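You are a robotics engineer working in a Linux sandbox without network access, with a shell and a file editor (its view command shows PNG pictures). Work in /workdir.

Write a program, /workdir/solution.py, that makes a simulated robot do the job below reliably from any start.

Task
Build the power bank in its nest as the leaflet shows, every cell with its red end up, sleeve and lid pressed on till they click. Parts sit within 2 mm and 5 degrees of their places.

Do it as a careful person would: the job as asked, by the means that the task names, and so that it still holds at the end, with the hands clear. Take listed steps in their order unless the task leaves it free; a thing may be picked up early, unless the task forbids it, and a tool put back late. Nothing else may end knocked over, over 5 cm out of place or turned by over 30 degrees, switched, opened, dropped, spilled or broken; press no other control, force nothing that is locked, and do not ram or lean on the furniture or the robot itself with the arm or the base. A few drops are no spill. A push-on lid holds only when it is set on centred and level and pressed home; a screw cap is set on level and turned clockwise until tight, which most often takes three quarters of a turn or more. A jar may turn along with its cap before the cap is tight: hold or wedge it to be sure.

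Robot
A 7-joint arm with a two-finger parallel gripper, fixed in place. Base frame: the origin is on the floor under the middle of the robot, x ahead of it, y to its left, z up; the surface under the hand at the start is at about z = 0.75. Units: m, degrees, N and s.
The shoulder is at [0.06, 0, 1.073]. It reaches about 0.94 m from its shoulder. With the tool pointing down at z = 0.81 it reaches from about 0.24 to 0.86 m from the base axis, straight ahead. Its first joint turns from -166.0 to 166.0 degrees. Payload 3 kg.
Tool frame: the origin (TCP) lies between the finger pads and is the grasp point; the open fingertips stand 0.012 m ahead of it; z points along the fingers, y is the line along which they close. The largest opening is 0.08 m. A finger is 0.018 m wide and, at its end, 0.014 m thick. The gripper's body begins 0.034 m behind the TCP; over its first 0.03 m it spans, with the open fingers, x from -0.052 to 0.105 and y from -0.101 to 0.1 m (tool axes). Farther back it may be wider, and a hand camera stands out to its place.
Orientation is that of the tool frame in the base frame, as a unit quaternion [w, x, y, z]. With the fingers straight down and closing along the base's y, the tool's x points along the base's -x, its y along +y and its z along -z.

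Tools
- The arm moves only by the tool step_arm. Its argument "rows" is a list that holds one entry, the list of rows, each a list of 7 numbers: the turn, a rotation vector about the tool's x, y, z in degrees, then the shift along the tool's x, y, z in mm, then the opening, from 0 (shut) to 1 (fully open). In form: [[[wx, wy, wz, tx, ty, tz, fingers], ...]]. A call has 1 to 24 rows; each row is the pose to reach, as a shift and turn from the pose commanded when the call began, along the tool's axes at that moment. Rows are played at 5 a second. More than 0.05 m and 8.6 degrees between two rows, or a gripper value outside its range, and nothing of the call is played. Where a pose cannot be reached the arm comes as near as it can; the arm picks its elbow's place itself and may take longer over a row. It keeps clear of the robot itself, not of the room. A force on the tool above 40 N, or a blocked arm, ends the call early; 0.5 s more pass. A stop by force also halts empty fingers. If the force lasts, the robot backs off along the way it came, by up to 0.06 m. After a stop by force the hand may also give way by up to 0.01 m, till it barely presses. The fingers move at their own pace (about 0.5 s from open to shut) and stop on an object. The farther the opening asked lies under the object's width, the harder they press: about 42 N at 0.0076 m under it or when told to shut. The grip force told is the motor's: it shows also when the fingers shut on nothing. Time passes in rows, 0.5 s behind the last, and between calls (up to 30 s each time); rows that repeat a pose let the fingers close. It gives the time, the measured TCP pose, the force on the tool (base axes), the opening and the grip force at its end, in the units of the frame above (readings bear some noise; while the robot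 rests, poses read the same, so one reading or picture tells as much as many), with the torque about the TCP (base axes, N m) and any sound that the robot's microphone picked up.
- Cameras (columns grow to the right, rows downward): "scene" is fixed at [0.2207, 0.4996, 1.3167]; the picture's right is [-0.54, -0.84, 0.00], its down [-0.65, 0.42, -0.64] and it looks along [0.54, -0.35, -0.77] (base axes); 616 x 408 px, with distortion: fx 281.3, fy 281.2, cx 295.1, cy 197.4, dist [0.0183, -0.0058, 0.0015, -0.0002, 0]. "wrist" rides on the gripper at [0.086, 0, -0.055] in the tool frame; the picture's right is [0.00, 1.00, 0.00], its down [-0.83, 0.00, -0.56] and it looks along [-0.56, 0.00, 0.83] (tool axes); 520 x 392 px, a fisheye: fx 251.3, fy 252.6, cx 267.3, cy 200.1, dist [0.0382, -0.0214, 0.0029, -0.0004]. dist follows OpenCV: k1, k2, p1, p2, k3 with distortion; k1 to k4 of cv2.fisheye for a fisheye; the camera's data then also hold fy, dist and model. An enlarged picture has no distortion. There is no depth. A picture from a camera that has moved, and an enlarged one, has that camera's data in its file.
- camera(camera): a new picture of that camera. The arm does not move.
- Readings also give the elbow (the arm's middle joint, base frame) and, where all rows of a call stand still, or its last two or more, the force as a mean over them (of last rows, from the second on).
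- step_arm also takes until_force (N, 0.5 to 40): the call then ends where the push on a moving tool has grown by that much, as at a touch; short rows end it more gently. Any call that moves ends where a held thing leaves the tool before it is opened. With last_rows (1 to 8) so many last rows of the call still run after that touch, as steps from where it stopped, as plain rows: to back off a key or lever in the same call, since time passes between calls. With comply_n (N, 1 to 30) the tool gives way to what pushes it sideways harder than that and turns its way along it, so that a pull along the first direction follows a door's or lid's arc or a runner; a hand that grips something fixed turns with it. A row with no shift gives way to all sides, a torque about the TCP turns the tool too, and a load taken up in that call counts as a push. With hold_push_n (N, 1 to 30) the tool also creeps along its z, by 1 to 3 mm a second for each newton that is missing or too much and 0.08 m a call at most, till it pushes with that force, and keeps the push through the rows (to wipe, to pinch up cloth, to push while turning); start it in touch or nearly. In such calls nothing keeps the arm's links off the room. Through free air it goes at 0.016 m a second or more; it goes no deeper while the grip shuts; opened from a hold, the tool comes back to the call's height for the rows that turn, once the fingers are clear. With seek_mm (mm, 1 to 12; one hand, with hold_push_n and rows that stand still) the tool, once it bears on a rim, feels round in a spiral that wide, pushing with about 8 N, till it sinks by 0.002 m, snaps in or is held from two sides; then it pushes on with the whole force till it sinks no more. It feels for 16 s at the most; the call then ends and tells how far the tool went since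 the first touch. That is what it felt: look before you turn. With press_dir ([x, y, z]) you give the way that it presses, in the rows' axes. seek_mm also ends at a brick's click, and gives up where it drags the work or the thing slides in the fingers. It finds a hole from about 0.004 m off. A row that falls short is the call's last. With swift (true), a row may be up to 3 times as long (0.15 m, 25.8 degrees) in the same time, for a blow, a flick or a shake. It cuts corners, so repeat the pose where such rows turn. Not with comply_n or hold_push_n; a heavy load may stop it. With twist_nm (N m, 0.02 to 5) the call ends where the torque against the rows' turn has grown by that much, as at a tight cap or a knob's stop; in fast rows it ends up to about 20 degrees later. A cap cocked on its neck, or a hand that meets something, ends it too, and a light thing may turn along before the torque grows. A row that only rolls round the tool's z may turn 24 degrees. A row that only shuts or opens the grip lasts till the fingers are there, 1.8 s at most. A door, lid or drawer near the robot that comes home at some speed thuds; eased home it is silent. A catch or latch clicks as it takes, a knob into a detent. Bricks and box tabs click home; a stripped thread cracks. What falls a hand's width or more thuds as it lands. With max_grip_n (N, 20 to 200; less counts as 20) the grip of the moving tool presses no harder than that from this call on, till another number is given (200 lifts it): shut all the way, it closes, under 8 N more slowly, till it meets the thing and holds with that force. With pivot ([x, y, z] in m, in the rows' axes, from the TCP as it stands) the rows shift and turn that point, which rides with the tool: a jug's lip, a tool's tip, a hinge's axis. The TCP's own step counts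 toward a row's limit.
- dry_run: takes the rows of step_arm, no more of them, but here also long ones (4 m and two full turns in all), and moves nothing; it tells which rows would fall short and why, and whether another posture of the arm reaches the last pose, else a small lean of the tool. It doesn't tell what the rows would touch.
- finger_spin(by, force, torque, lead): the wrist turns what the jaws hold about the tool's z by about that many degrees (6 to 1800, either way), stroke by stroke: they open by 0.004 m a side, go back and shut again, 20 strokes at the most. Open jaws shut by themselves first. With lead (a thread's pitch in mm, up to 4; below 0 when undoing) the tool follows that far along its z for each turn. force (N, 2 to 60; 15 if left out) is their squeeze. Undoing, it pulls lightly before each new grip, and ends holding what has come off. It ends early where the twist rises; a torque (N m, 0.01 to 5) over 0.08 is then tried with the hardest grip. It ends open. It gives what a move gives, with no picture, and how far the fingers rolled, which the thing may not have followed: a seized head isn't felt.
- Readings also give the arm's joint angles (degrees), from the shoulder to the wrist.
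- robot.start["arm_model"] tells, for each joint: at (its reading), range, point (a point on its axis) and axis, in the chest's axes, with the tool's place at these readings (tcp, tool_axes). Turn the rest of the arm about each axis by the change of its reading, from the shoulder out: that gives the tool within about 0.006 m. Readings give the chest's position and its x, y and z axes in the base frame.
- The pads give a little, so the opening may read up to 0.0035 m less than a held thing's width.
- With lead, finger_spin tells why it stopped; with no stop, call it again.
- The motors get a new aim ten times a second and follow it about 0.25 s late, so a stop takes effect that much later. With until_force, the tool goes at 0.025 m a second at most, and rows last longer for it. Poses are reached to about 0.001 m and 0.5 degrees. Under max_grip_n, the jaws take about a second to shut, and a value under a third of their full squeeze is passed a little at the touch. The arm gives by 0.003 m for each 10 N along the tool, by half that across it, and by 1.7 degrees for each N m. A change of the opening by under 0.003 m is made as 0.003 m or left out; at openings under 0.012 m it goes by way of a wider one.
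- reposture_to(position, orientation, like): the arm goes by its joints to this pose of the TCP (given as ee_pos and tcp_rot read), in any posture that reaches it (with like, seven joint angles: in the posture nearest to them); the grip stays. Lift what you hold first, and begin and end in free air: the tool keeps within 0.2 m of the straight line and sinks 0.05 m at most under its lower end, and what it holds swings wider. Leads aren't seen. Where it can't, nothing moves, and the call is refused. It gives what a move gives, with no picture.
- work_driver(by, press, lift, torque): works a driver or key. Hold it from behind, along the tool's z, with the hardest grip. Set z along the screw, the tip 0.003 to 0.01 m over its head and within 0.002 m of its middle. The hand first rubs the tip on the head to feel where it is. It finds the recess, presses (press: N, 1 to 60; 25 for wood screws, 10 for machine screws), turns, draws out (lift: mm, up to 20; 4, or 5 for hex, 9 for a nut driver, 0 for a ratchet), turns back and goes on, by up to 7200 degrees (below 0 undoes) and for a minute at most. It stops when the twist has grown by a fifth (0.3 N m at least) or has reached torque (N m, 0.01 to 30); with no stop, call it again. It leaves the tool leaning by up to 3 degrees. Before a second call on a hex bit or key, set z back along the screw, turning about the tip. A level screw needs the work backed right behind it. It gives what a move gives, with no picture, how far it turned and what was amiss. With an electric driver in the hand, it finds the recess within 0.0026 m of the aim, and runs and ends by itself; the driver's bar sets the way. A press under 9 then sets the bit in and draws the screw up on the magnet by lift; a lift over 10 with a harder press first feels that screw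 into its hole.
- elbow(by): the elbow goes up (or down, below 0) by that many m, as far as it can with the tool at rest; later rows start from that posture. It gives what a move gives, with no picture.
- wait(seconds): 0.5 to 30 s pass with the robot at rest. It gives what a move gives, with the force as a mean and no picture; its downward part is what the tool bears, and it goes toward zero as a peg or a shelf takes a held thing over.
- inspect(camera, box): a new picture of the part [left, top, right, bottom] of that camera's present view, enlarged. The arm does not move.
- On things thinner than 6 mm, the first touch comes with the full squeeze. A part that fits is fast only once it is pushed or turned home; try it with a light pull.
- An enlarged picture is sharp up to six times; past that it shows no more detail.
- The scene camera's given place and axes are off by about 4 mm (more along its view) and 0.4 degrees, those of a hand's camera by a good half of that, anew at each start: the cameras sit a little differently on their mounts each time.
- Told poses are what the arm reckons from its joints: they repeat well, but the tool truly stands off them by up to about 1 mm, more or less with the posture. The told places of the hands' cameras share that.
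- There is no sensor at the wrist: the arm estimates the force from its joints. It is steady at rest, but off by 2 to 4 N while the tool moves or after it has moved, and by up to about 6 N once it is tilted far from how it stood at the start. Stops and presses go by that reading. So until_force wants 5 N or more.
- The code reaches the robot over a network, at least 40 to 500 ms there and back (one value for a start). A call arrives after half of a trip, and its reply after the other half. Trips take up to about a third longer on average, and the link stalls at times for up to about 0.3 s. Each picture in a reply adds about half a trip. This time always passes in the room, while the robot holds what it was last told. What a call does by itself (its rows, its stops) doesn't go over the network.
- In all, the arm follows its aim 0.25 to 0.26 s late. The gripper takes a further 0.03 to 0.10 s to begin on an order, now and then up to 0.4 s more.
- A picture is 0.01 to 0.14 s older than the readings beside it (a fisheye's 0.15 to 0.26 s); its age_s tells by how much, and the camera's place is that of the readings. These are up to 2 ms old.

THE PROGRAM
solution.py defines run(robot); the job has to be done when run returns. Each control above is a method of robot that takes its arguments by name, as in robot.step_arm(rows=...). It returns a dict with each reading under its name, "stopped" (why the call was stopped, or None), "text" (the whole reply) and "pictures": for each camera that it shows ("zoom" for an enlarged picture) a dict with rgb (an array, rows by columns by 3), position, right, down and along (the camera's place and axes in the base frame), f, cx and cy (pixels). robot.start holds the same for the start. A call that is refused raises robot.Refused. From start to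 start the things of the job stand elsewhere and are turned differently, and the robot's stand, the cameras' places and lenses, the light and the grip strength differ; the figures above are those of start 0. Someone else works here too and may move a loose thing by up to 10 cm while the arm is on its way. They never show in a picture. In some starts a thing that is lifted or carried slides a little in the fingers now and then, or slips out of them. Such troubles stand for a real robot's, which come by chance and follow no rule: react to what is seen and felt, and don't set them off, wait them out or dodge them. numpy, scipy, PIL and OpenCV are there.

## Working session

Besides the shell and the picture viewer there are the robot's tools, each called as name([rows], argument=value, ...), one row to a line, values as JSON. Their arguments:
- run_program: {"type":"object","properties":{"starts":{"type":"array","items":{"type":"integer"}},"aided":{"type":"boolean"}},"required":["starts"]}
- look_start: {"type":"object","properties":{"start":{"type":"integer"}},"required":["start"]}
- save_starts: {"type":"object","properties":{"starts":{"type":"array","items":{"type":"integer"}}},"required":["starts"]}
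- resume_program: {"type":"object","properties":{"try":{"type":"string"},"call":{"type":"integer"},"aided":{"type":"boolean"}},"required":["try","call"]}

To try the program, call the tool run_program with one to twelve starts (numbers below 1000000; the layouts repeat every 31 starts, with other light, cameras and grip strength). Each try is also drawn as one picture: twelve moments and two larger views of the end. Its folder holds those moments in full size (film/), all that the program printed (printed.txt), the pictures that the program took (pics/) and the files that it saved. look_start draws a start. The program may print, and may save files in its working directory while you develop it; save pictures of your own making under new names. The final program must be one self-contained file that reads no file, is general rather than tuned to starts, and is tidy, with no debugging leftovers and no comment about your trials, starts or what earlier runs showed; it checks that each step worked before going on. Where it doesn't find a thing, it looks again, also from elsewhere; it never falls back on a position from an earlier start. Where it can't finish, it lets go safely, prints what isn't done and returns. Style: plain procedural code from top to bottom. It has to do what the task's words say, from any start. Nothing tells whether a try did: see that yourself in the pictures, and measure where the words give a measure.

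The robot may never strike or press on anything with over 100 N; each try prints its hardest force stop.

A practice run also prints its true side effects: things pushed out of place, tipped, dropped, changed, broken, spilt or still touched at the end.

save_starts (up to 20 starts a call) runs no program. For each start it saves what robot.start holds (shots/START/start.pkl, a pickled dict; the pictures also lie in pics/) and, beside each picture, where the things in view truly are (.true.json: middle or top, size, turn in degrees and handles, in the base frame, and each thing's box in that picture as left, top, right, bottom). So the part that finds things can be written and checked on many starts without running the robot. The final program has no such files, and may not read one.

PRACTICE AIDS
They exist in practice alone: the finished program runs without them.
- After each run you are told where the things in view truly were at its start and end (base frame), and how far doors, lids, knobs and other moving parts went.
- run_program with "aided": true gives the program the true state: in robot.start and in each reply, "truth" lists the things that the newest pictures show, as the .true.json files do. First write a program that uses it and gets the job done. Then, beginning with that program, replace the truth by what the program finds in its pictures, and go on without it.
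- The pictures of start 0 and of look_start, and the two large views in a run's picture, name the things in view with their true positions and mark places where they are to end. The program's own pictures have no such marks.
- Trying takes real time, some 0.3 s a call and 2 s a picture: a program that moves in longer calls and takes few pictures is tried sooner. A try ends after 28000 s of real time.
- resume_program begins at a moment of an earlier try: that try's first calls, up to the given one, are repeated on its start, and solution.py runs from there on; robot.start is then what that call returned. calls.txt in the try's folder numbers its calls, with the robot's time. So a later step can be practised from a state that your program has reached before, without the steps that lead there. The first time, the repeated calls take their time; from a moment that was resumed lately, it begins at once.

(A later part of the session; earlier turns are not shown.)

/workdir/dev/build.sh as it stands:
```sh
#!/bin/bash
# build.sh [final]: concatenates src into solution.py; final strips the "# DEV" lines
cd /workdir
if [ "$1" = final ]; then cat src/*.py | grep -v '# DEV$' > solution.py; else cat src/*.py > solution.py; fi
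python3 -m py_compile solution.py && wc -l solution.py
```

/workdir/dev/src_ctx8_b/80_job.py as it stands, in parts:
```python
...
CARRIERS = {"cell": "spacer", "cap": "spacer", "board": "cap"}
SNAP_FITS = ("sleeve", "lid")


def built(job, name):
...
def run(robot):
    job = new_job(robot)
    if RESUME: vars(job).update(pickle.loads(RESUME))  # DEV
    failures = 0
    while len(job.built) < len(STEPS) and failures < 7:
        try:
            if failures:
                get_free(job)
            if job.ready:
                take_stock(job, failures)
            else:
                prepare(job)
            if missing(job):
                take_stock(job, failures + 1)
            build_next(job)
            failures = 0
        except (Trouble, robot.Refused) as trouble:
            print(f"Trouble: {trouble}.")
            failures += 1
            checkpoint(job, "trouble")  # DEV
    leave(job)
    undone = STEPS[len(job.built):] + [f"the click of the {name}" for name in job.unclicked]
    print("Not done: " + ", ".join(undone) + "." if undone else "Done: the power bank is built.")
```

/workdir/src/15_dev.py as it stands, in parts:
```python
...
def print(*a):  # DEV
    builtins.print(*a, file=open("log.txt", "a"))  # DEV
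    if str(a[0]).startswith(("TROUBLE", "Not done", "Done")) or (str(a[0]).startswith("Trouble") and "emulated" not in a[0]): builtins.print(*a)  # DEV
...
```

```bash
cd /workdir; cat src/55_find.py src/57_search.py
```

```text
# ---------------------------------------------------------------- finding things

ON_ITS_FACE = turn("z", 90) @ turn("x", 90)
ON_ITS_SIDE = ON_ITS_FACE @ turn("z", 90)
# The ways a part may rest: its attitude, the height of what it rests on, and the length, width
# and height of the face that it then shows from above, in mm.
RESTS = {"plate": [(np.eye(4), 11, 69, 47, 1.5), (np.eye(4), 0, 69, 47, 1.5)],
         "spacer": [(np.eye(4), 0, 69, 47, 20)],
         "cell": [(ON_ITS_FACE, 3.8, 65, 18.4, 9.2), (ON_ITS_FACE, 0, 65, 18.4, 9.2)],
         "cap": [(np.eye(4), 0, 69, 47, 12)],
         "board": [(np.eye(4), 0, 56, 36, 1.2)],
         "sleeve": [(ON_ITS_FACE, 0, 72, 73, 53), (np.eye(4), 0, 75, 53, 72), (ON_ITS_SIDE, 0, 72, 51, 75)],
         "lid": [(np.eye(4), 0, 75, 53, 11)]}


def resting_pose(name, attitude):
    """The pose of a part that rests in this attitude on the origin."""
    points = apply(attitude, points_of(name))
    low, high = points.min(0), points.max(0)
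    return shift(*-(low + high)[:2] / 2, -(low[2] if name != "cell" else -CELL_RADIUS)) @ attitude


def laid_flat(view, frame, xs, ys):
    """The picture's colours on a grid in the frame's plane, and where they show."""
    points = apply(frame, np.stack([*np.meshgrid(xs, ys), np.zeros((len(ys), len(xs)))], -1))
    pixels = project(view, points)
    blocked = hidden(points.reshape(-1, 3), view.pose[:3, 3], view.boxes, 3 * MM).reshape(len(ys), len(xs))
    return colours_at(view, pixels), in_picture(view, pixels) & ~blocked


def tint(name, colours, white):
    """How much colours look like those of a part, from 0 to 1; glare makes them pale."""
    red, green, blue = np.moveaxis(np.log((colours + 8) / (white + 8)), -1, 0)
    dark = -(red + green + blue) / 3
    if name == "plate":
        likeness = np.minimum(green - red, green - blue + 0.08) / 0.12
    elif name == "cap":
        likeness = np.minimum(red - green + np.minimum(blue - green, 0), red - blue) / 0.22
    elif name == "cell":
        likeness = np.minimum(red - green + 0.05, blue - green) / 0.2
    elif name == "spacer":
        likeness = np.minimum((dark - 0.2) / 0.5, 2 - np.abs(blue - red) / 0.2)
    elif name == "sleeve":
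        likeness = np.minimum(2 - (np.abs(red - green) + np.abs(blue - green)) / 0.12, (1.4 - dark) / 0.5)
    else:
        likeness = np.minimum(np.minimum(blue - green, blue - red) / 0.1, (dark + 0.1) / 0.2)
    return np.clip(likeness, 0, 1).astype(np.float32)


def stencil(rectangles, angle, grid):
    """A filter that averages over some rectangles (x, y, length, width), turned by an angle."""
    reach = int(max(np.hypot(abs(x) + length / 2, abs(y) + width / 2) for x, y, length, width in rectangles) / grid) + 2
    line = np.arange(-reach, reach + 1) * grid
    spots = np.stack(np.meshgrid(line, line), -1) @ turn("z", angle)[:2, :2]
    cover = sum(np.prod(np.clip((np.array([length, width]) / 2 - np.abs(spots - [x, y])) / grid + 0.5, 0, 1), -1)
                for x, y, length, width in rectangles)
    return (cover / cover.sum()).astype(np.float32)


def averaged(image, rectangles, angle, grid):
    return cv2.filter2D(image, -1, stencil(rectangles, angle, grid), borderType=cv2.BORDER_CONSTANT)


def bench_in(job, views):
    """Where the row of cells puts the bench frame, and how clearly the row shows."""
    grid, level = 4 * MM, job.bench[2, 3]
    xs, ys = np.arange(-0.6, 1.1, grid), np.arange(-1.0, 1.0, grid)
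    purple, seen = 0, 1e-3
    for view in views:
        colours, shown = laid_flat(view, shift(z=level + 15 * MM), xs, ys)
        white = np.median(view.image[view.image.min(2) >= np.percentile(view.image.min(2), 70)], 0)
        purple, seen = purple + shown * tint("cell", colours, white), seen + shown.astype(np.float32)
    middle = np.mean(RACK_SLOTS, 0)
    cells = [(0, y - middle[1], 45 * MM, 14 * MM) for _, y in RACK_SLOTS]
    gaps = [(0, RACK_PITCH * i, 45 * MM, 8 * MM) for i in range(-3, 4)]
    best = (0.0, job.bench)
    for angle in range(0, 180, 3):
        score = averaged(purple / seen, cells, angle, grid) - averaged(purple / seen, gaps, angle, grid)
        row, column = np.unravel_index(score.argmax(), score.shape)
        if score[row, column] > best[0]:
            rack = shift(xs[column], ys[row], level) @ turn("z", angle)
            facing = 0 if rack[:3, 0] @ (rack[:3, 3] - job.shoulder) > 0 else 180
            best = score[row, column], rack @ turn("z", facing) @ shift(*-middle)
    return best


def rectangles_in(job, views, name, face, area, count):
    """The likeliest places on the bench of a level face (length, width, height) with a part's colour."""
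    grid, (length, width, height) = 2 * MM, face
    xs, ys = (np.arange(low - 0.05, high + 0.05, grid) for low, high in area)
    slopes, colour, seen = [], 0, 1e-3
    for view in views:
        colours, shown = laid_flat(view, job.bench @ shift(z=height), xs, ys)
        soft = cv2.GaussianBlur(np.sqrt(colours + 8), (0, 0), 0.8)
        gx, gy = (cv2.Sobel(soft, -1, *order, scale=1 / 8) for order in ((1, 0), (0, 1)))
        slopes.append([np.sum(a * b, -1) * shown for a, b in ((gx, gx), (gx, gy), (gy, gy))])
        colour, seen = np.maximum(colour, shown * tint(name, colours, view.white)), seen + shown.astype(np.float32)

    def edges_across(angle):
        c, s = np.cos(np.radians(angle)), np.sin(np.radians(angle))
        total = 0
        for xx, xy, yy in slopes:
            across = c * c * xx + 2 * c * s * xy + s * s * yy
            strength = np.sqrt(np.maximum(0, 3 * across - 2 * (xx + yy)))
            total = total + strength / (strength + 0.25)
        return (total / np.maximum(seen, 1)).astype(np.float32)

    angles, scores = np.arange(0, 180, 6), []
    edges = [edges_across(angle) for angle in angles]
    for i, angle in enumerate(angles):
        ends = averaged(edges[i], [(side * length / 2, 0, 3 * MM, 0.9 * width) for side in (-1, 1)], angle, grid)
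        sides = averaged(edges[i - 15], [(0, side * width / 2, 0.9 * length, 3 * MM) for side in (-1, 1)], angle, grid)
        inside = averaged(colour, [(0, 0, length - 6 * MM, width - 6 * MM)], angle, grid)
        scores.append(np.sqrt(np.maximum(ends * sides, 0)) * (0.3 + inside))
    score, which = np.max(scores, 0)[25:-25, 25:-25], np.argmax(scores, 0)[25:-25, 25:-25]
    x, y = np.meshgrid(xs[25:-25], ys[25:-25])
    if name != "nest":
        score[(np.abs(x) < 0.04) & (np.abs(y) < 0.05)] = 0
    found = []
    while len(found) < count and score.max() > 0.08:
        at = np.unravel_index(score.argmax(), score.shape)
        found.append(job.bench @ shift(x[at], y[at]) @ turn("z", angles[which[at]]))
        score[np.hypot(x - x[at], y - y[at]) < 0.4 * width + 5 * MM] = 0
    return found


def colour_matches(views, name, pose):
    """For each picture that shows a part, how much of the part has its colour just inside its outline."""
    if name == "nest":
        return [1.0]
    middle, half = BODIES[name][0]
    points = box_points(np.zeros(3), half, 8 * MM)
    points = apply(pose, middle + 0.86 * points[np.sum(np.abs(points) > half - 1e-9, 1) > 1])
    matches = []
    for view in views:
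        shown = shows(view, points)
        if shown.mean() > 0.25:
            matches.append(tint(name, colours_at(view, project(view, points))[shown], view.white).mean())
    return matches or [0.0]


def weighed(views, name, pose, spread):
    """Fits a part in each picture by itself. Gives the part with the mean of the better fits and a score."""
    fits = [fit_part([view], name, pose, spread) for view in views if shows(view, pose[None, :3, 3])[0]]
    fits = sorted(fits, key=lambda fit: -fit[1])[:2] or [(pose, 0.0)]
    good = [vector_of(inverse(pose) @ fitted) for fitted, support in fits if support >= fits[0][1] - 0.1]
    part = part_of(name, pose @ step_of(np.mean(good, 0)))
    part.score = np.mean([support for _, support in fits]) * min(1, 0.45 + max(colour_matches(views, name, part.pose)))
    if name == "cell":
        part.score *= 0.8 + 0.25 * top_redness(views, part.pose)
    return part


def floor_under(job, name, place):
    """The height of what a part would rest on at a place: the cells' rack, the plate's rest or the bench."""
    spot = apply(inverse(job.bench), place[:3, 3])[:2]
    if name == "cell" and np.all(np.abs(spot - np.mean(RACK_SLOTS, 0)) < [0.04, 0.1]):
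        return RACK_HEIGHT
    return REST_HEIGHT if name == "plate" and np.linalg.norm(spot - PLATE_REST) < 0.03 else 0


def search_area(job):
    """The ranges of x and y in the bench frame: from the bench's edge to the leaflet, between the other work."""
    return (-0.22, max(0.19, job.leaflet[0, 3] + 0.02)), (-0.39, 0.44)


def candidates_in(job, views, name, count):
    """Places where pictures of the bench seem to show a part lying level, each with a score."""
    candidates = []
    for attitude, base, length, width, height in RESTS[name]:
        face = np.array([length, width, base + height]) * MM
        for place in rectangles_in(job, views, name, face, search_area(job), count + 2):
            for way in {"sleeve": (0, 90), "cell": (0, 180)}.get(name, (0,)):
                pose = place @ turn("z", way) @ shift(z=base * MM) @ resting_pose(name, attitude)
                if abs(floor_under(job, name, place) - base * MM) < MM:
                    candidates.append(weighed(views, name, pose, [3.5, 3.5, 0, 0, 0, 4]))
    return candidates


def place_is_taken(job, part):
    core = (apply(part.pose, points_of(part.name)) - middle_of(part)) * 0.6 + middle_of(part)
    twins = [box for other in job.built if other.name == part.name for box in boxes_of(other.name, other.pose)]
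    return gap_to(core, loose_boxes(job) + twins).min() < 0


def missing(job):
    """The names of the parts that are still to be built in and whose places aren't known."""
    names = STEPS[len(job.built):]
    for part in job.loose:
        names.remove(part.name)
    return names


def survey(job, views):
    """Finds the parts that lie about on the bench."""
    job.loose = []
    candidates = [part for name in set(STEPS) for part in candidates_in(job, views, name, STEPS.count(name))]
    for part in sorted(candidates, key=lambda part: -part.score):
        if part.name in missing(job) and part.score > 0.45 and not place_is_taken(job, part):
            job.loose.append(part)
    print("survey", [(p.name, round(p.score, 2)) for p in job.loose]); compare(job)  # DEV


def find_leaflet(job, views):
    """Finds the leaflet's foot in the bench frame, by the dark line under it."""
    aways, clearest = np.arange(0.1, 0.29, 0.002), 0
    for way in range(-20, 21):
        dips = []
        for view in views:
            colours, shown = laid_flat(view, job.bench @ turn("z", way), aways, np.arange(-0.18, 0.18, 0.004))
            dip = ndimage.gaussian_filter1d(np.log(colours.mean(-1) + 8), 1.5, axis=1, order=2)
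            dips.append(np.ma.array(dip, mask=ndimage.binary_dilation(~shown, iterations=3)))
        line = np.ma.median(np.ma.concatenate(dips), 0).filled(0)
        if line.max() > clearest:
            clearest, job.leaflet = line.max(), turn("z", way) @ shift(aways[line.argmax()])
    print("leaflet", round(clearest, 3), job.leaflet[:2, 3], round(heading(job.leaflet[:3, 0])))  # DEV


def with_white(job, view):
    """Notes the colour of the bare bench in a view."""
    colours, shown = laid_flat(view, job.bench, np.arange(-0.2, 0.18, 0.01), np.arange(-0.25, 0.25, 0.01))
    view.white = np.median(colours[shown], 0) if shown.any() else np.full(3, 180, np.float32)
    return view


def overview(job, attempt):
    """Pictures of the whole bench from three sides; from a little elsewhere at each attempt."""
    set_fingers(job, FULL_OPENING)
    stack = [(job.nest @ shift(z=part.pose[2, 3] - job.nest[2, 3] + 10 * MM), np.array([36, 25, 45]) * MM)
             for part in job.built[-1:]]
    views, swerve = [], (0, 25, -25)[attempt % 3]
    for y, bearing, away in ((-0.1, -75, 0.36), (0.02, 15, 0.4), (0.15, 85, 0.36)):
        point = apply(job.bench, [-0.02, y, 0])
        if go_to_look(job, point, heading(job.bench[:3, 0]) + bearing + swerve, -10, away):
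            views.append(with_white(job, seen_past(look(job), stack)))
    if not views:
        raise Trouble("the arm can't get to where it would see the bench")
    return views


def look_round(job):
    """Gives pictures of the surroundings, more of them each time."""
    pictures = job.robot.start["pictures"]
    fixed, first = view_of(pictures["scene"]), view_of(pictures["wrist"])
    first.boxes = hand_boxes(first.told @ inverse(job.mount), FULL_OPENING)
    yield [fixed, first]
    yield [first]
    yield [fixed]
    for bearing in (0, 50, -50, 100):
        goal = shift(*job.shoulder[:2], job.bench[2, 3] + 0.33) @ turn("z", bearing) @ shift(0.5) @ DOWN
        for joints in postures(job, [goal])[0][:1]:
            swing(job, goal, joints)
            yield [look(job)]


def find_nest(job):
    """Finds the bench by its row of cells and then the nest on it. Gives pictures of the bench."""
    for attempt, views in enumerate(look_round(job)):
        clearness, bench = bench_in(job, views)
        print("bench", round(clearness, 2), bench[:2, 3], round(heading(bench[:3, 0])))  # DEV
        if clearness < 0.3:
            continue
        job.bench, job.nest = bench, bench @ turn("z", 90)
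        views = overview(job, attempt)
        places = rectangles_in(job, views, "nest", np.array([75, 53, 17]) * MM, ((-0.05, 0.05), (-0.05, 0.05)), 3)
        nests = [weighed(views, "nest", place, [4, 4, 1, 0, 0, 4]) for place in places]
        nest = max(nests, key=lambda nest: nest.score - distance(nest.pose, bench) / 0.2, default=None)
        if nest and nest.score > 0.3:
            flip = 0 if nest.pose[:3, 0] @ job.nest[:3, 0] > 0 else 180
            job.nest = shift(*nest.pose[:2, 3], bench[2, 3]) @ turn("z", heading(nest.pose[:3, 0]) + flip)
            job.bench = job.nest @ turn("z", -90)
            note("nest", job.nest, nest.score)  # DEV
            return views
    raise Trouble("the nest was not found")


# ---------------------------------------------------------------- searching for a part in any attitude

LOOKALIKES = {"cap": "cell", "board": "lid", "lid": "board"}


def colour_map(job, view, name):
    """How much each pixel speaks for a part being there, or against it. Known parts may hide it,
    and those of its own colour tell nothing."""
    likeness = tint(name, cv2.GaussianBlur(view.image, (0, 0), 2), view.white) - 0.4
    for part in job.built + job.loose:
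        outline = cv2.convexHull(project(view, corners_of(part.name, part.pose, MM)).astype(np.int32))
        covered = cv2.fillConvexPoly(np.zeros(likeness.shape, np.uint8), outline, 1) > 0
        likeness[covered] = likeness[covered].clip(-0.1, 0 if part.name in (name, LOOKALIKES.get(name)) else 1)
    return cv2.GaussianBlur(likeness, (0, 0), 6)


def colour_lead(job, views, name):
    """A part where its colour stands out most from the bench, with a score; it may lie any way up there."""
    xs, ys = (np.arange(low, high, 4 * MM) for low, high in search_area(job))
    maps = []
    for view in views:
        mapped = SimpleNamespace(**{**vars(view), "image": np.dstack([colour_map(job, view, name)] * 3)})
        likeness, shown = laid_flat(mapped, raised(job.bench, 10 * MM), xs, ys)
        maps.append(np.ma.array(likeness[..., 0], mask=~shown))
    likeness = np.ma.stack(maps).mean(0).filled(0)
    contrast = likeness - ndimage.percentile_filter(likeness, 70, 25)
    row, column = np.unravel_index(contrast.argmax(), contrast.shape)
    lead = part_of(name, job.bench @ shift(xs[column], ys[row]) @ resting_pose(name, RESTS[name][0][0]))
    lead.score = min(0.5, contrast.max())
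    return lead


def patches_of(half):
    """The middles of patches that cover a box, and their normals, as long as the patches are large."""
    counts = np.maximum(1, np.round(half / (4.5 * MM))).astype(int)
    middles, normals = [], []
    for axis in range(3):
        lines = [((np.arange(count) + 0.5) / count * 2 - 1) * size for count, size in zip(counts, half)]
        lines[axis] = np.array([-1, 1]) * half[axis]
        middles.append(np.stack(np.meshgrid(*lines), -1).reshape(-1, 3))
        normals.append(np.tile(np.eye(3)[axis] * np.prod(np.delete(half / counts, axis)), (len(middles[-1]), 1)))
    return np.concatenate(middles), np.concatenate(normals)


def poses_by_colour(job, views, name, point):
    """Draws random poses round a point toward those whose outline covers most of the part's colour.
    Gives the best few that differ."""
    points = points_of(name)[points_of(name)[:, 2] < (2 * MM if name == "board" else 1)]
    middle, half = (points.max(0) + points.min(0)) / 2, np.ptp(points, axis=0) / 2
    patches, normals = patches_of(half)
    maps = [colour_map(job, view, name) for view in views]

    def scores_of(places, turns):
        axes = turns.as_matrix().transpose(0, 2, 1)
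        spots, total = patches @ axes + places[:, None], 0
        for view, likeness in zip(views, maps):
            pixels = project(view, spots).astype(np.float32)
            facing = np.abs(np.sum(normals @ axes * unit(view.pose[:3, 3] - places)[:, None], -1))
            total = total + np.sum(facing * cv2.remap(likeness, pixels[..., 0], pixels[..., 1], cv2.INTER_LINEAR), 1)
        return total - 0.2 * np.maximum(0, job.bench[2, 3] - spots[..., 2].min(1))

    random = np.random.default_rng(0)
    places = random.uniform([*point[:2] - 0.06, job.bench[2, 3]], [*point[:2] + 0.06, point[2] + 0.04], (4000, 3))
    turns = Rotation.from_quat(random.normal(size=(4000, 4)))
    scores = scores_of(places, turns)
    for count, stride in ((400, 1), (200, 0.5), (100, 0.25), (60, 0.1)):
        best = np.argsort(-scores)[:count]
        places, turns, scores = places[best], turns[best], scores[best]
        for _ in range(25):
            tried_places = places + random.normal(0, 6 * MM * stride, (count, 3))
            tried_turns = Rotation.from_rotvec(random.normal(0, 0.3 * stride, (count, 3))) * turns
            tried = scores_of(tried_places, tried_turns)
            better = (tried > scores) & (np.abs(tried_places - point)[:, :2].max(1) < 0.07)
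            places[better], turns[better], scores[better] = tried_places[better], tried_turns[better], tried[better]
    poses = []
    for i in np.argsort(-scores):
        pose = pose_of(places[i], turns[i].as_matrix())
        if scores[i] > 0 and all(gap_to(apply(pose, patches), [(other, half)]).max() > 4 * MM for other in poses):
            poses.append(pose)
    return [way @ shift(*-middle) for pose in poses[:3] for way in (pose, pose @ turn("y", 180))]


def lettering_lean(view, pose):
    """Above 0 if the two lines of lettering on the sleeve stand upright along its z, the shorter over
    the longer; below 0 if they stand on their heads; 0 if they can't be read."""
    toward = unit(apply(inverse(pose), view.pose[:3, 3]))[1]
    face = pose @ shift(0, np.sign(toward) * 26.5 * MM, 36 * MM) @ turn("x", 90)
    colours, shown = laid_flat(view, face, np.arange(-31, 31, 0.25) * MM, np.arange(-16, 16, 0.25) * MM)
    grey = cv2.GaussianBlur(colours.mean(-1), (0, 0), 1)
    ink = 1 - grey / ndimage.grey_closing(grey + 1e-3, 15)
    ink = ink > max(0.04, 0.35 * np.percentile(ink, 98))
    under, over = (np.nonzero(half)[1] for half in np.split(ink, 2))
    stray = ink[:16].sum() + ink[-16:].sum()
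    if abs(toward) < 0.3 or not shown.all() or min(len(under), len(over)) < 400 or stray > 0.1 * ink.sum():
        return 0
    longer = np.ptp(np.percentile(under, [2, 98])) / np.ptp(np.percentile(over, [2, 98])) - 1
    print("lettering", round(longer, 2), len(under), len(over))  # DEV
    return longer if 0.07 < abs(longer) < 0.35 else 0


def close_views(job, point, attempt):
    """Enlarged pictures of the surroundings of a point, from up to three sides that nothing hides it from."""
    around = point + np.array([[x, y, z] for x in (-1, 1) for y in (-1, 1) for z in (-0.4, 0.4)]) * 0.06
    boxes = [box for part in job.built for box in boxes_of(part.name, part.pose)]
    boxes = boxes if gap_to(point[None], boxes)[0] > 5 * MM else []
    views, used = [], []
    sides = np.array([20, 135, -100, 80, -45, 180, 50, -15, 110, -135]) + (0, 25, -25)[attempt % 3]
    for lean, side in ((lean, side) for lean in (0, 15, 28) for side in sides):
        tool = viewpoint(job, point, heading(point - job.shoulder) + side, lean, 0.21)
        fresh = len(views) < 3 and all(abs((side - other + 180) % 360 - 180) > 50 for other in used)
        if fresh and not hidden(point[None], (tool @ job.mount)[:3, 3], boxes)[0] and go_if_able(job, tool):
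            views.append(with_white(job, look(job, around)))
            used.append(side)
    return views


def stands_out(job, views, part):
    """Whether the bench round a part has another colour than the part; the bare metal can't be told that way."""
    middle = middle_of(part)
    radius = np.linalg.norm((apply(part.pose, points_of(part.name)) - middle)[:, :2], axis=1).max() + 10 * MM
    ring = np.array([[*middle[:2], job.bench[2, 3] + MM] + radius * turn("z", way)[:3, 0] for way in range(0, 360, 10)])
    alike = [tint(part.name, colours_at(view, project(view, ring)), view.white)[shows(view, ring)] for view in views]
    return part.name == "sleeve" or np.concatenate(alike).sum() <= 0.7 * sum(map(len, alike))


def best_explanation(job, views, name, point, guesses):
    """The part in the pose that the pictures bear out best, if there is one that could be true."""
    solid, views = obstacles(job, job.built + job.loose), [among_parts(job, view) for view in views]
    best, best_score = None, 0.55
    for guess in guesses + ([] if name == "sleeve" else poses_by_colour(job, views, name, point)):
        pose, _ = likeliest_fit(views, name, guess, ([2.5, 2.5, 2.5, 3, 3, 3], [7, 7, 7, 11, 11, 8]))
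        if name == "cell" and top_redness(views, pose) < 0:
            pose = end_for_end(name, pose)
        pose, score = fit_part(views, name, pose, [1.5, 1.5, 1.5, 2, 2, 2], loose=2)
        support = score  # DEV
        if name == "cell":
            score *= min(1, 0.1 + np.mean([cell_match(view, pose) for view in views]))
        elif name != "sleeve":
            score *= min(1, 0.2 + 1.4 * np.mean(colour_matches(views, name, pose)))
            score -= (0.25 if name == "plate" else 0.1) * (pose[2, 2] < 0)
        points = apply(pose, points_of(name))
        sunk = np.mean(rise_over(points, solid, -1.5 * MM) > 2 * MM)
        rests = sunk < 0.05 and gap_to(points, obstacles(job)).min() < 5 * MM
        print(f"   guess {middle_of(part_of(name, pose))} z {pose[:3, 2]} s {support:.2f} {score:.2f} {rests}")  # DEV
        part = part_of(name, pose)
        if rests and score > best_score and not place_is_taken(job, part) and stands_out(job, views, part):
            best, best_score = pose, score
    if best is None:
        return None
    if name == "sleeve" and (sum(lettering_lean(view, best) for view in views) or best[2, 2] + 0.7) < 0:
        best = end_for_end(name, best)
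    return part_of(name, canonical(name, best))


def refit_neighbours(job, views, part):
    """Fits the loose parts beside a part anew, since it may have pushed them as it fell."""
    for other in job.loose:
        if gap_to(apply(part.pose, points_of(part.name)), boxes_of(other.name, other.pose)).min() < 25 * MM:
            past = [seen_past(among_parts(job, view, other), boxes_of(part.name, part.pose)) for view in views]
            pose, support = likeliest_fit(past, other.name, other.pose, ([2, 2, 0.5, 0, 0, 2], [10, 10, 0.5, 0, 0, 10]))
            note("neighbour " + other.name, pose, support, other.pose)  # DEV
            if support > 0.7:
                other.pose = pose


def search(job, views, name, attempt):
    """Looks closely at the places where a missing part may be: where pictures of the bench seem to show it,
    under where it was last seen, and in its seat. Gives it, or None."""
    leads = candidates_in(job, views, name, STEPS[len(job.built):].count(name))
    leads += [] if name == "sleeve" else [colour_lead(job, views, name)]
    leads = [lead for lead in leads if lead.score > 0.25 and not place_is_taken(job, lead)]
    last = job.last_seen.get(name)
    if last:
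        for lead in leads:
            lead.score -= np.linalg.norm((middle_of(lead) - middle_of(last))[:2])
        leads.append(part_of(name, dropped(job, last)))
        leads[-1].score = 0.5
    if name == STEPS[len(job.built)]:
        leads.append(part_of(name, seat_of(job, name, last.pose if last else np.eye(4))))
        leads[-1].score = 0.4
    print("leads", name, [(middle_of(p).round(3).tolist(), round(p.score, 2)) for p in leads])  # DEV
    for _ in range(4):
        if not leads:
            break
        point = middle_of(max(leads, key=lambda lead: lead.score))
        near = [lead.pose for lead in leads if np.linalg.norm(middle_of(lead) - point) < 0.05]
        leads = [lead for lead in leads if np.linalg.norm(middle_of(lead) - point) > 0.03]
        close = close_views(job, point, attempt)
        keep_study(job, name, point, near, len(close))  # DEV
        part = best_explanation(job, close, name, point, near) if close else None
        if part:
            refit_neighbours(job, close, part)
            return part
    return None


def dropped(job, part):
    """The pose in which a part would first touch something if it fell straight down."""
    return raised(part.pose, np.clip(rise_over(apply(part.pose, points_of(part.name)), obstacles(job)).max(), -0.3, 0))
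```

```bash
cd /workdir; cat src/30_fit.py; cat src/15_dev.py | cut -c1-200
```

```text
# ---------------------------------------------------------------- pictures and edge fitting

def view_of(picture, correction=np.eye(4)):
    """A picture with its camera's pose, as told and as corrected."""
    axes = np.stack([picture["right"], picture["down"], picture["along"]], 1)
    told = pose_of(picture["position"], Rotation.from_matrix(axes).as_matrix())
    return SimpleNamespace(image=np.asarray(picture["rgb"], np.float32), told=told, pose=told @ correction,
                           f=np.array([picture["f"], picture.get("fy", picture["f"])]),
                           centre=np.array([picture["cx"], picture["cy"]]), dist=picture.get("dist"),
                           fisheye=picture.get("model") == "fisheye", boxes=[])


def project(view, points):
    local = (np.asarray(points) - view.pose[:3, 3]) @ view.pose[:3, :3]
    flat, depth, k = local[..., :2], local[..., 2:], view.dist
    if view.fisheye:
        off = np.linalg.norm(flat, axis=-1, keepdims=True) + 1e-12
        t = np.minimum(np.arctan2(off, depth), 1.6)
        flat = flat / off * t * (1 + k[0] * t**2 + k[1] * t**4 + k[2] * t**6 + k[3] * t**8)
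    else:
        flat = np.clip(flat / np.maximum(depth, 1e-4), -2, 2)
        if k is not None:
            r2 = np.sum(flat**2, -1, keepdims=True)
            p = np.array([k[3], k[2]])
            flat = flat * (1 + k[0] * r2 + k[1] * r2**2 + k[4] * r2**3 + 2 * (flat @ p)[..., None]) + r2 * p
    return view.centre + view.f * flat


def in_picture(view, pixels, margin=2):
    size = np.array(view.image.shape[1::-1])
    inside = np.all((pixels > margin) & (pixels < size - 1 - margin), -1)
    if view.fisheye:
        inside &= np.linalg.norm((pixels - view.centre) / view.f, axis=-1) < 1.05
    return inside


def shows(view, points):
    """Which points lie in the picture with nothing in front of them."""
    return in_picture(view, project(view, points)) & ~hidden(points, view.pose[:3, 3], view.boxes)


def colours_at(view, pixels):
    flat = pixels.reshape(-1, pixels.shape[-2], 2).astype(np.float32)
    colours = cv2.remap(view.image, flat[..., 0], flat[..., 1], cv2.INTER_LINEAR, borderMode=cv2.BORDER_REPLICATE)
    return colours.reshape(*pixels.shape[:-1], 3)


def edge_profiles(view, name, pose, frame, reach):
    """For each visible piece of edge: how strong the picture's edges are across it, within reach (m),
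    and how many pixels it moves across itself for a step of the part along and about the frame's axes."""
    eye = view.pose[:3, 3]
    points = apply(pose, edge_pieces(name, apply(inverse(pose), eye)))
    pixels = project(view, points)
    keep = in_picture(view, pixels, 4).all(1) & (np.linalg.norm(pixels[:, 4] - pixels[:, 0], axis=1) > 1)
    for end in (0, 4):
        keep &= ~hidden(points[:, end], eye, boxes_of(name, pose), -0.4 * MM)
        keep &= ~hidden(points[:, end], eye, view.boxes)
    points, pixels = points[keep], pixels[keep]
    if len(points) < 4:
        return None
    scale = view.f[0] / np.linalg.norm(pose[:3, 3] - eye)
    span = int(np.ceil(reach * scale)) + 4
    tangents = unit(np.gradient(pixels, axis=1))
    normals = np.stack([-tangents[..., 1], tangents[..., 0]], -1)
    offsets = np.arange(-2 * span, 2 * span + 1) / 2
    strips = colours_at(view, pixels[:, :, None] + normals[:, :, None] * offsets[:, None]).mean(1)
    slopes = ndimage.gaussian_filter1d(np.sqrt(strips + 8), 1.6, axis=1, order=1)
    strength = np.linalg.norm(slopes, axis=-1)
    middle = points[:, 2]
    ways = [np.broadcast_to(axis, middle.shape) for axis in frame[:3, :3].T]
    ways += [np.cross(axis, middle - frame[:3, 3]) for axis in frame[:3, :3].T]
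    rates = np.stack([np.sum((project(view, middle + 1e-5 * way) - pixels[:, 2]) * normals[:, 2], -1) / 1e-5
                      for way in ways], 1)
    return SimpleNamespace(strength=strength, span=span, rates=rates, scale=scale, points=points)


def edge_peaks(profile):
    """Sub-pixel offsets of the profiles' samples, and the weights of those that are peaks."""
    s = profile.strength
    before, after = np.roll(s, 1, 1), np.roll(s, -1, 1)
    peak = (s > before) & (s >= after) & (s > 0.03)
    peak[:, [0, -1]] = False
    fine = np.where(peak, 0.5 * (before - after) / np.minimum(before - 2 * s + after, -1e-9), 0)
    return (np.arange(s.shape[1]) + fine) / 2 - profile.span, peak * s / (s + 0.15)


def promising_steps(profiles, spread, reach):
    """Of many random steps, those that lay most pieces on edges: blurred ones first, then ever sharper ones."""
    random, best, chosen = np.random.default_rng(0), np.zeros((1, 6)), [np.zeros(6)]
    for share in (1, 0.35, 0.12):
        steps = random.choice(best, 2500) + random.uniform(-share, share, (2500, 6)) * spread
        steps, scores = steps.clip(-spread, spread), 0
        for profile in profiles:
            blur = max(1.5, 0.16 * share * reach * profile.scale)
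            strength = ndimage.gaussian_filter1d(profile.strength / (profile.strength + 0.25), blur, axis=1)
            index = np.rint(2 * (steps @ profile.rates.T + profile.span)).astype(int)
            scores = scores + strength[np.arange(len(strength)), index.clip(0, strength.shape[1] - 1)].sum(1)
        best = steps[np.argsort(-scores)[:60]]
        chosen += list(best[:4])
    return chosen


def settle_on_edges(profiles, step, spread, widths, expected=np.zeros(6), noise=0.4 * MM):
    """Draws the step onto the nearest edges, against a pull toward the expected step.
    Gives the step and, for each piece, its miss (m), its edge's weight and how well it fits."""
    peaks = [edge_peaks(profile) for profile in profiles]
    rates = np.concatenate([profile.rates / profile.scale for profile in profiles])
    for width in widths:
        aims, weights = [], []
        for profile, (offsets, weight) in zip(profiles, peaks):
            miss = (offsets - (profile.rates @ step)[:, None]) / profile.scale
            liking = weight / (1 + (miss / max(width, 0.6 / profile.scale))**2)**2
            rows, best = np.arange(len(miss)), liking.argmax(1)
            aims.append(offsets[rows, best] / profile.scale)
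            weights.append(np.stack([liking[rows, best], weight[rows, best]]))
        aims, (liking, weight) = np.concatenate(aims), np.concatenate(weights, 1)
        scaled = rates * spread
        normal = scaled.T @ (scaled * liking[:, None]) + noise**2 * np.eye(6)
        step = expected + spread * np.linalg.solve(normal, scaled.T @ ((aims - rates @ expected) * liking))
    return step, aims - rates @ step, weight, liking


def seen_past(view, boxes):
    """The same view with more things in the way."""
    return SimpleNamespace(**{**vars(view), "boxes": view.boxes + boxes})


def profiles_of(views, parts, motion, frame, reach):
    profiles = []
    for part in parts:
        others = [box for other in parts if other is not part for box in boxes_of(other.name, motion @ other.pose)]
        profiles += [edge_profiles(seen_past(view, others), part.name, motion @ part.pose, frame, reach)
                     for view in views]
    return [profile for profile in profiles if profile]


def fit_parts(views, parts, spread, frame=None, loose=0):
    """Fits the edges of parts, moved as one, to the pictures. spread: how far they may be off, along (mm)
    and about (degrees) the frame's axes; loose: what is allowed on top of that once they are caught.
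    Gives the motion and the share of the visible edges that the pictures bear out."""
    to_si = np.array([MM] * 3 + [np.pi / 180] * 3)
    spread, motion = np.array(spread, float) * to_si, np.eye(4)
    if frame is None:
        frame = pose_of(middle_of(parts[-1]))
    reach = np.linalg.norm(spread[:3]) + 0.04 * np.linalg.norm(spread[3:]) + 1.5 * MM
    profiles = profiles_of(views, parts, motion, frame, reach)
    if not profiles:
        return motion, 0.0
    tries = [settle_on_edges(profiles, step, spread, np.array([1.2, 0.8, 0.5, 0.4]) * MM)
             for step in promising_steps(profiles, spread, reach)]
    step = max(tries, key=lambda result: result[3].sum())[0]
    for _ in range(2):
        motion = frame @ step_of(step) @ inverse(frame) @ motion
        profiles = profiles_of(views, parts, motion, frame, 1.5 * MM)
        if not profiles:
            return motion, 0.0
        step, miss, weight, _ = settle_on_edges(profiles, np.zeros(6), spread + loose * to_si,
                                                np.array([0.6, 0.45, 0.35, 0.35]) * MM,
                                                vector_of(inverse(frame) @ inverse(motion) @ frame), 0.9 * MM)
    near = np.concatenate([np.full(len(p.rates), max(0.45 * MM, 0.8 / p.scale)) for p in profiles])
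    support = np.sum(np.minimum(1, weight / 0.4) * (np.abs(miss) < near)) / max(len(miss), 12)
    return frame @ step_of(step) @ inverse(frame) @ motion, float(support)


def fit_part(views, name, pose, spread, frame=None, loose=0):
    """The fitted pose of one part, and its support."""
    motion, support = fit_parts(views, [part_of(name, pose)], spread, frame, loose)
    return motion @ pose, support


def likeliest_fit(views, name, pose, spreads, frame=None):
    """Fits a part with ever wider spreads, and takes a wider fit only where it is clearly better."""
    best, best_support = pose, 0.0
    for spread, gain in zip(spreads, (0, 0.05, 0.12)):
        if best_support + gain < 1:
            fitted, support = fit_part(views, name, pose, spread, frame)
            if support > best_support + gain:
                best, best_support = fitted, support
    return best, best_support


def along_cell(view, pose, heights):
    """The colours of a cell's side at some heights (mm), four at each, and which of them show."""
    eye = apply(inverse(pose), view.pose[:3, 3])
    angles = np.radians(heading(eye) + np.array([-50, -25, 25, 50]))
    points = apply(pose, [[CELL_RADIUS * np.cos(a), CELL_RADIUS * np.sin(a), z * MM] for z in heights for a in angles])
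    return colours_at(view, project(view, points)) + 6, shows(view, points)


def cell_match(view, pose):
    """How far a cell is purple along its body and red at its top end, where these show; from 0 to 1."""
    heights = np.array([4, 15, 25, 35, 45, 59.5, 61.5])
    colours, shown = along_cell(view, pose, heights)
    (red, green, blue), heights = colours.T, np.repeat(heights, 4)
    right = np.where(heights > 55, red > 1.35 * np.maximum(green, blue), blue > 1.2 * green)
    ends = shown & ((heights < 5) | (heights > 55))
    return min((right[shown].sum() + 1) / (shown.sum() + 1), 1.5 * (right[ends].sum() + 0.5) / (ends.sum() + 0.5))


def top_redness(views, pose):
    """How much redder a cell is at its top end than at its bottom end, where these show; from -1 to 1."""
    total, count = 0, 1e-3
    for view in views:
        colours, shown = along_cell(view, pose, [3, 5, 60, 62])
        red, green, blue = np.log(colours / view.white).T
        redness = np.clip((red - np.maximum(green, blue) - 0.2) / 0.4, -1, 1)
        total, count = total + (redness * shown) @ np.repeat([-1, 1], 8), count + shown.sum()
    return total / count


import pickle, builtins  # DEV
def print(*a):  # DEV
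    builtins.print(*a, file=open("log.txt", "a"))  # DEV
    if str(a[0]).startswith(("TROUBLE", "Not done", "Done")) or (str(a[0]).startswith("Trouble") and "emulated" not in a[0]): builtins.print(*a)  # DEV
np.set_printoptions(precision=3, suppress=True, linewidth=200)  # DEV
def log(job, kind, goal):  # DEV
    r = job.reply; extra = {k: v for k, v in r.items() if 'sound' in k or 'heard' in k}  # DEV
    open("moves.txt", "a").write(f"{r['clock']} {kind} {r['ee_pos']} err {((job.tool[:3,3]-goal[:3,3])*1e3).round(1)} F {r['contact_force']} open {r['opening']} q {job.joints.round().astype(int)} {(r[
    if extra: print("SOUND", r['clock'], extra)  # DEV
def note(name, pose, support, before=None):  # DEV
    before = pose if before is None else before  # DEV
    print(f"  fit {name} {pose[:3,3].round(4).tolist()} d {((pose[:3,3]-before[:3,3])*1e3).round(1)} {np.degrees(vector_of(pose @ inverse(before))[3:]).round(1)} s {support:.2f}")  # DEV
def keep_view(job, picture, view):  # DEV
    job.count = getattr(job, "count", 0) + 1  # DEV
    state = {k: getattr(job, k, None) for k in ("held", "loose", "built", "correction", "mount", "nest", "bench", "opening", "tool", "leaflet")}  # DEV
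    pickle.dump(dict(pic={**picture, "rgb": cv2.imencode(".jpg", picture["rgb"][..., ::-1], [cv2.IMWRITE_JPEG_QUALITY, 97, cv2.IMWRITE_JPEG_SAMPLING_FACTOR, cv2.IMWRITE_JPEG_SAMPLING_FACTOR_444])[1]},
    job.seen = getattr(job, "seen", [])[-60:] + list(job.picture_truth or [])  # DEV
    open("log.txt", "a").write(f"  view {job.count} t={job.reply['clock']}\n")  # DEV
def checkpoint(job, name):  # DEV
    print("=====", name, job.reply["clock"])  # DEV
    state = {k: v for k, v in vars(job).items() if k not in ("robot", "reply")}; state["lens"] = SimpleNamespace(**{**vars(job.lens), "image": job.lens.image.astype(np.uint8) * 0})  # DEV
    pickle.dump(state, open(f"c{job.reply['clock']:06.1f}.pkl", "wb"))  # DEV
RESUME = None  # DEV
def compare(job):  # DEV
    things = {tuple(t["centre"]): t for t in job.seen}.values(); out = ""  # DEV
    for p in job.loose:  # DEV
        ts = [t for t in things if t["name"].endswith(p.name) and (p.name != "cell" or "battery" in t["name"])]  # DEV
        if ts:  # DEV
            t = min(ts, key=lambda t: np.linalg.norm(t["centre"] - middle_of(p))); axis = p.pose[:3, 0] if is_upright(p.pose) else np.cross(UP, p.pose[:3, 2])  # DEV
            out += f" {p.name[:3]} {np.linalg.norm((t['centre'] - middle_of(p))[:2]) * 1e3:.0f}/{(heading(axis) - t['yaw'] + 90) % (360 if p.name == 'sleeve' else 180) - 90:.0f}"  # DEV
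    print("errors", out)  # DEV
STRESS = 0  # DEV
def stress_now(job, chance):  # DEV
    if not hasattr(job, "rng"): job.rng, job.slips = np.random.default_rng(int(abs(job.nest[0, 3]) * 1e7) % 100000), {}  # DEV
    if STRESS == 2:  # DEV
        if not (job.held and job.held.name == "cell" and job.held.width > 0.05 and getattr(job, "turning", 0) and chance > 0.1 and job.slips.get("cell", 0) < 6 and job.rng.random() < 0.3): return Fals
        job.slips["cell"] = job.slips.get("cell", 0) + 1; job.stressing = 1; job.turning = False; return True  # DEV
    if not STRESS or not job.held or getattr(job, "stressing", 0) or job.slips.get(job.held.name, 0) >= (4 if job.held.name == "cell" else 1) or job.rng.random() > chance * STRESS: return False  # DEV
    job.slips[job.held.name] = job.slips.get(job.held.name, 0) + 1; job.stressing = 1; return True  # DEV
def stress_rows(job, rows, carrying):  # DEV
    if job.held and np.linalg.norm(rows[-1, 3:6]) > 4 and len(rows) > 3 and stress_now(job, 0.22 if carrying else 0.04):  # DEV
        k = job.rng.integers(0, len(rows) - 2); rows = rows[:k + 3].copy(); rows[k:, 6] = min(1, (job.held.width + 10 * MM) / FULL_OPENING)  # DEV
    return rows  # DEV
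def stress_drop(job):  # DEV
    if not getattr(job, "stressing", 0): return  # DEV
    p = inverse(job.bench) @ job.tool @ job.held.pose; print("TROUBLE (stress)", job.held.name, (p[:3, 3] * 1e3).round(), "z", p[:3, 2].round(1), job.reply["clock"]); job.stressing = 0  # DEV
    held, job.held = job.held, None; job.fingers = min(FULL_OPENING, held.width + 10 * MM); move(job, raised(job.aim, 0.05), 20 * MM); lose(job, part_of(held.name, job.bench @ p)); set_fingers(job, 0)
    raise Trouble(f"the {held.name} slipped out of the fingers (emulated)")  # DEV
def keep_study(job, name, point, near, count):  # DEV
    pickle.dump(dict(name=name, point=point, near=near, views=list(range(job.count - count + 1, job.count + 1))), open(f"s{job.count:03d}.pkl", "wb"))  # DEV
```

```bash
cd /workdir; cp -r src dev/src_ctx9_a; python - <<'E'
p='src/80_job.py';s=open(p).read()
s=s.replace('SNAP_FITS = ("sleeve", "lid")\n','SNAP_FITS = ("sleeve", "lid")\nTRIES_PER_STEP = 10\n')
s=s.replace('failures < 7:','failures < TRIES_PER_STEP:')
s=s.replace('''        except (Trouble, robot.Refused) as trouble:
            print(f"Trouble: {trouble}.")
            failures += 1''','''        except (Trouble, robot.Refused, ValueError) as trouble:
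            print(f"Trouble: {trouble}.")
            failures += 1''')
open(p,'w').write(s)
E
diff dev/src_ctx9_a/80_job.py src/80_job.py; dev/build.sh final; python dev/lint.py; awk 'length>120' solution.py | head; grep -n -i -E "DEV|STRESS|turning|truth|pickle|open\(|trial|earlier" solution.py; grep -n "print(" solution.py; grep -n "#" solution.py; md5sum solution.py; python -m pyflakes solution.py 2>&1 | head
```

```text
9a10
> TRIES_PER_STEP = 10
210c211
<     while len(job.built) < len(STEPS) and failures < 7:
---
>     while len(job.built) < len(STEPS) and failures < TRIES_PER_STEP:
222c223
<         except (Trouble, robot.Refused) as trouble:
---
>         except (Trouble, robot.Refused, ValueError) as trouble:
2201 solution.py
shadow /shift x
shadow /shift y
shadow /prism at
shadow /block at
unused param /walls length
unused param /walls width
unused param /walls thickness
unused param /walls low
unused param /walls high
unused param /boxes_of pose
unused param /hand_boxes tool
unused param /box_points spacing
shadow /points_of body
unused local /finger_points outline
shadow /finger_points x
shadow /finger_points y
unused local /edge_profiles middle
unused param /profiles_of motion
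unused param /profiles_of frame
unused param /profiles_of reach
unused local /profiles_of part
unused local /profiles_of others
unused local /along_cell angles
shadow /take_reading x
shadow /take_reading y
shadow /arm_frames i
unused local /postures bearing
shadow /swing x
shadow /swing y
unused param /corners_of margin
unused local /corners_of signs
shadow /solve_camera x
shadow /solve_camera/misfit x
shadow /stencil/genexpr x
shadow /stencil/genexpr y
shadow /stencil/genexpr x
shadow /stencil/genexpr y
shadow /bench_in y
shadow /bench_in i
unused local /rectangles_in edges_across
shadow /rectangles_in i
shadow /rectangles_in x
shadow /rectangles_in y
shadow /rectangles_in at
unused param /weighed spread
unused param /survey views
shadow /overview y
unused local /poses_by_colour middle
shadow /poses_by_colour i
shadow /close_views x
shadow /close_views y
unused param /stands_out job
unused local /stands_out radius
unused local /stands_out ring
unused local /obstacles wider
unused param /turned frame
shadow /fallen_grasps body
unused local /fallen_grasps body
shadow /free_places i
shadow /free_places x
shadow /free_places y
shadow /free_slots x
shadow /free_slots y
unused param /loose_boxes without
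unused local /righting_move resting
unused param /in_the_way without
unused local /turn_behind_rack spot
unused param /built name
shadow /seat_of x
shadow /seat_of y
unused local /seat_choices seat
unused globals []
2173:        print(f"Trouble: {trouble}.")
2197:            print(f"Trouble: {trouble}.")
2201:    print("Not done: " + ", ".join(undone) + "." if undone else "Done: the power bank is built.")
23:# ---------------------------------------------------------------- poses
72:# ---------------------------------------------------------------- shapes of the parts
266:# ---------------------------------------------------------------- pictures and edge fitting
476:# ---------------------------------------------------------------- the arm
734:# ---------------------------------------------------------------- looking with the wrist camera
844:# ---------------------------------------------------------------- finding things
848:# The ways a part may rest: its attitude, the height of what it rests on, and the length, width
849:# and height of the face that it then shows from above, in mm.
1116:# ---------------------------------------------------------------- searching for a part in any attitude
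1311:# ---------------------------------------------------------------- choosing grasps and places
1319:    (shift(0.2, 0, -0.05), np.array([0.43, 1.0, 0.05])),                            # the bench
1320:    (shift(-0.14, 0.125, 0.002), np.array([0.04, 0.105, 0.002])),                   # the cell rack
1321:    (shift(*PLATE_REST, 0.0015), np.array([0.03, 0.03, 0.0015])),                   # the plate's rest
1323:    (shift(0, -0.6, 0.04), np.array([0.2, 0.205, 0.04])),                           # other work, right and left
1328:# What the fingers close on, in mm: its length, width and top, and how far down they take it to seat
1329:# it and to shift it about.
1332:# The same for a flat part that has fallen over: its length, its width and the height of the middle of its sides.
1691:# ---------------------------------------------------------------- taking and putting
1856:# ---------------------------------------------------------------- work at the nest
1982:# ---------------------------------------------------------------- the job
1986:# Per part, in mm over the bench: its underside when it is set on, and when it begins to enter.
80f4707f1477de411bc838a9fb6e0e0d  solution.py
python3.13: No module named pyflakes
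```

```bash
cd /workdir; cp solution.py dev/solution_final_a.py
```

```text
(no output)
```

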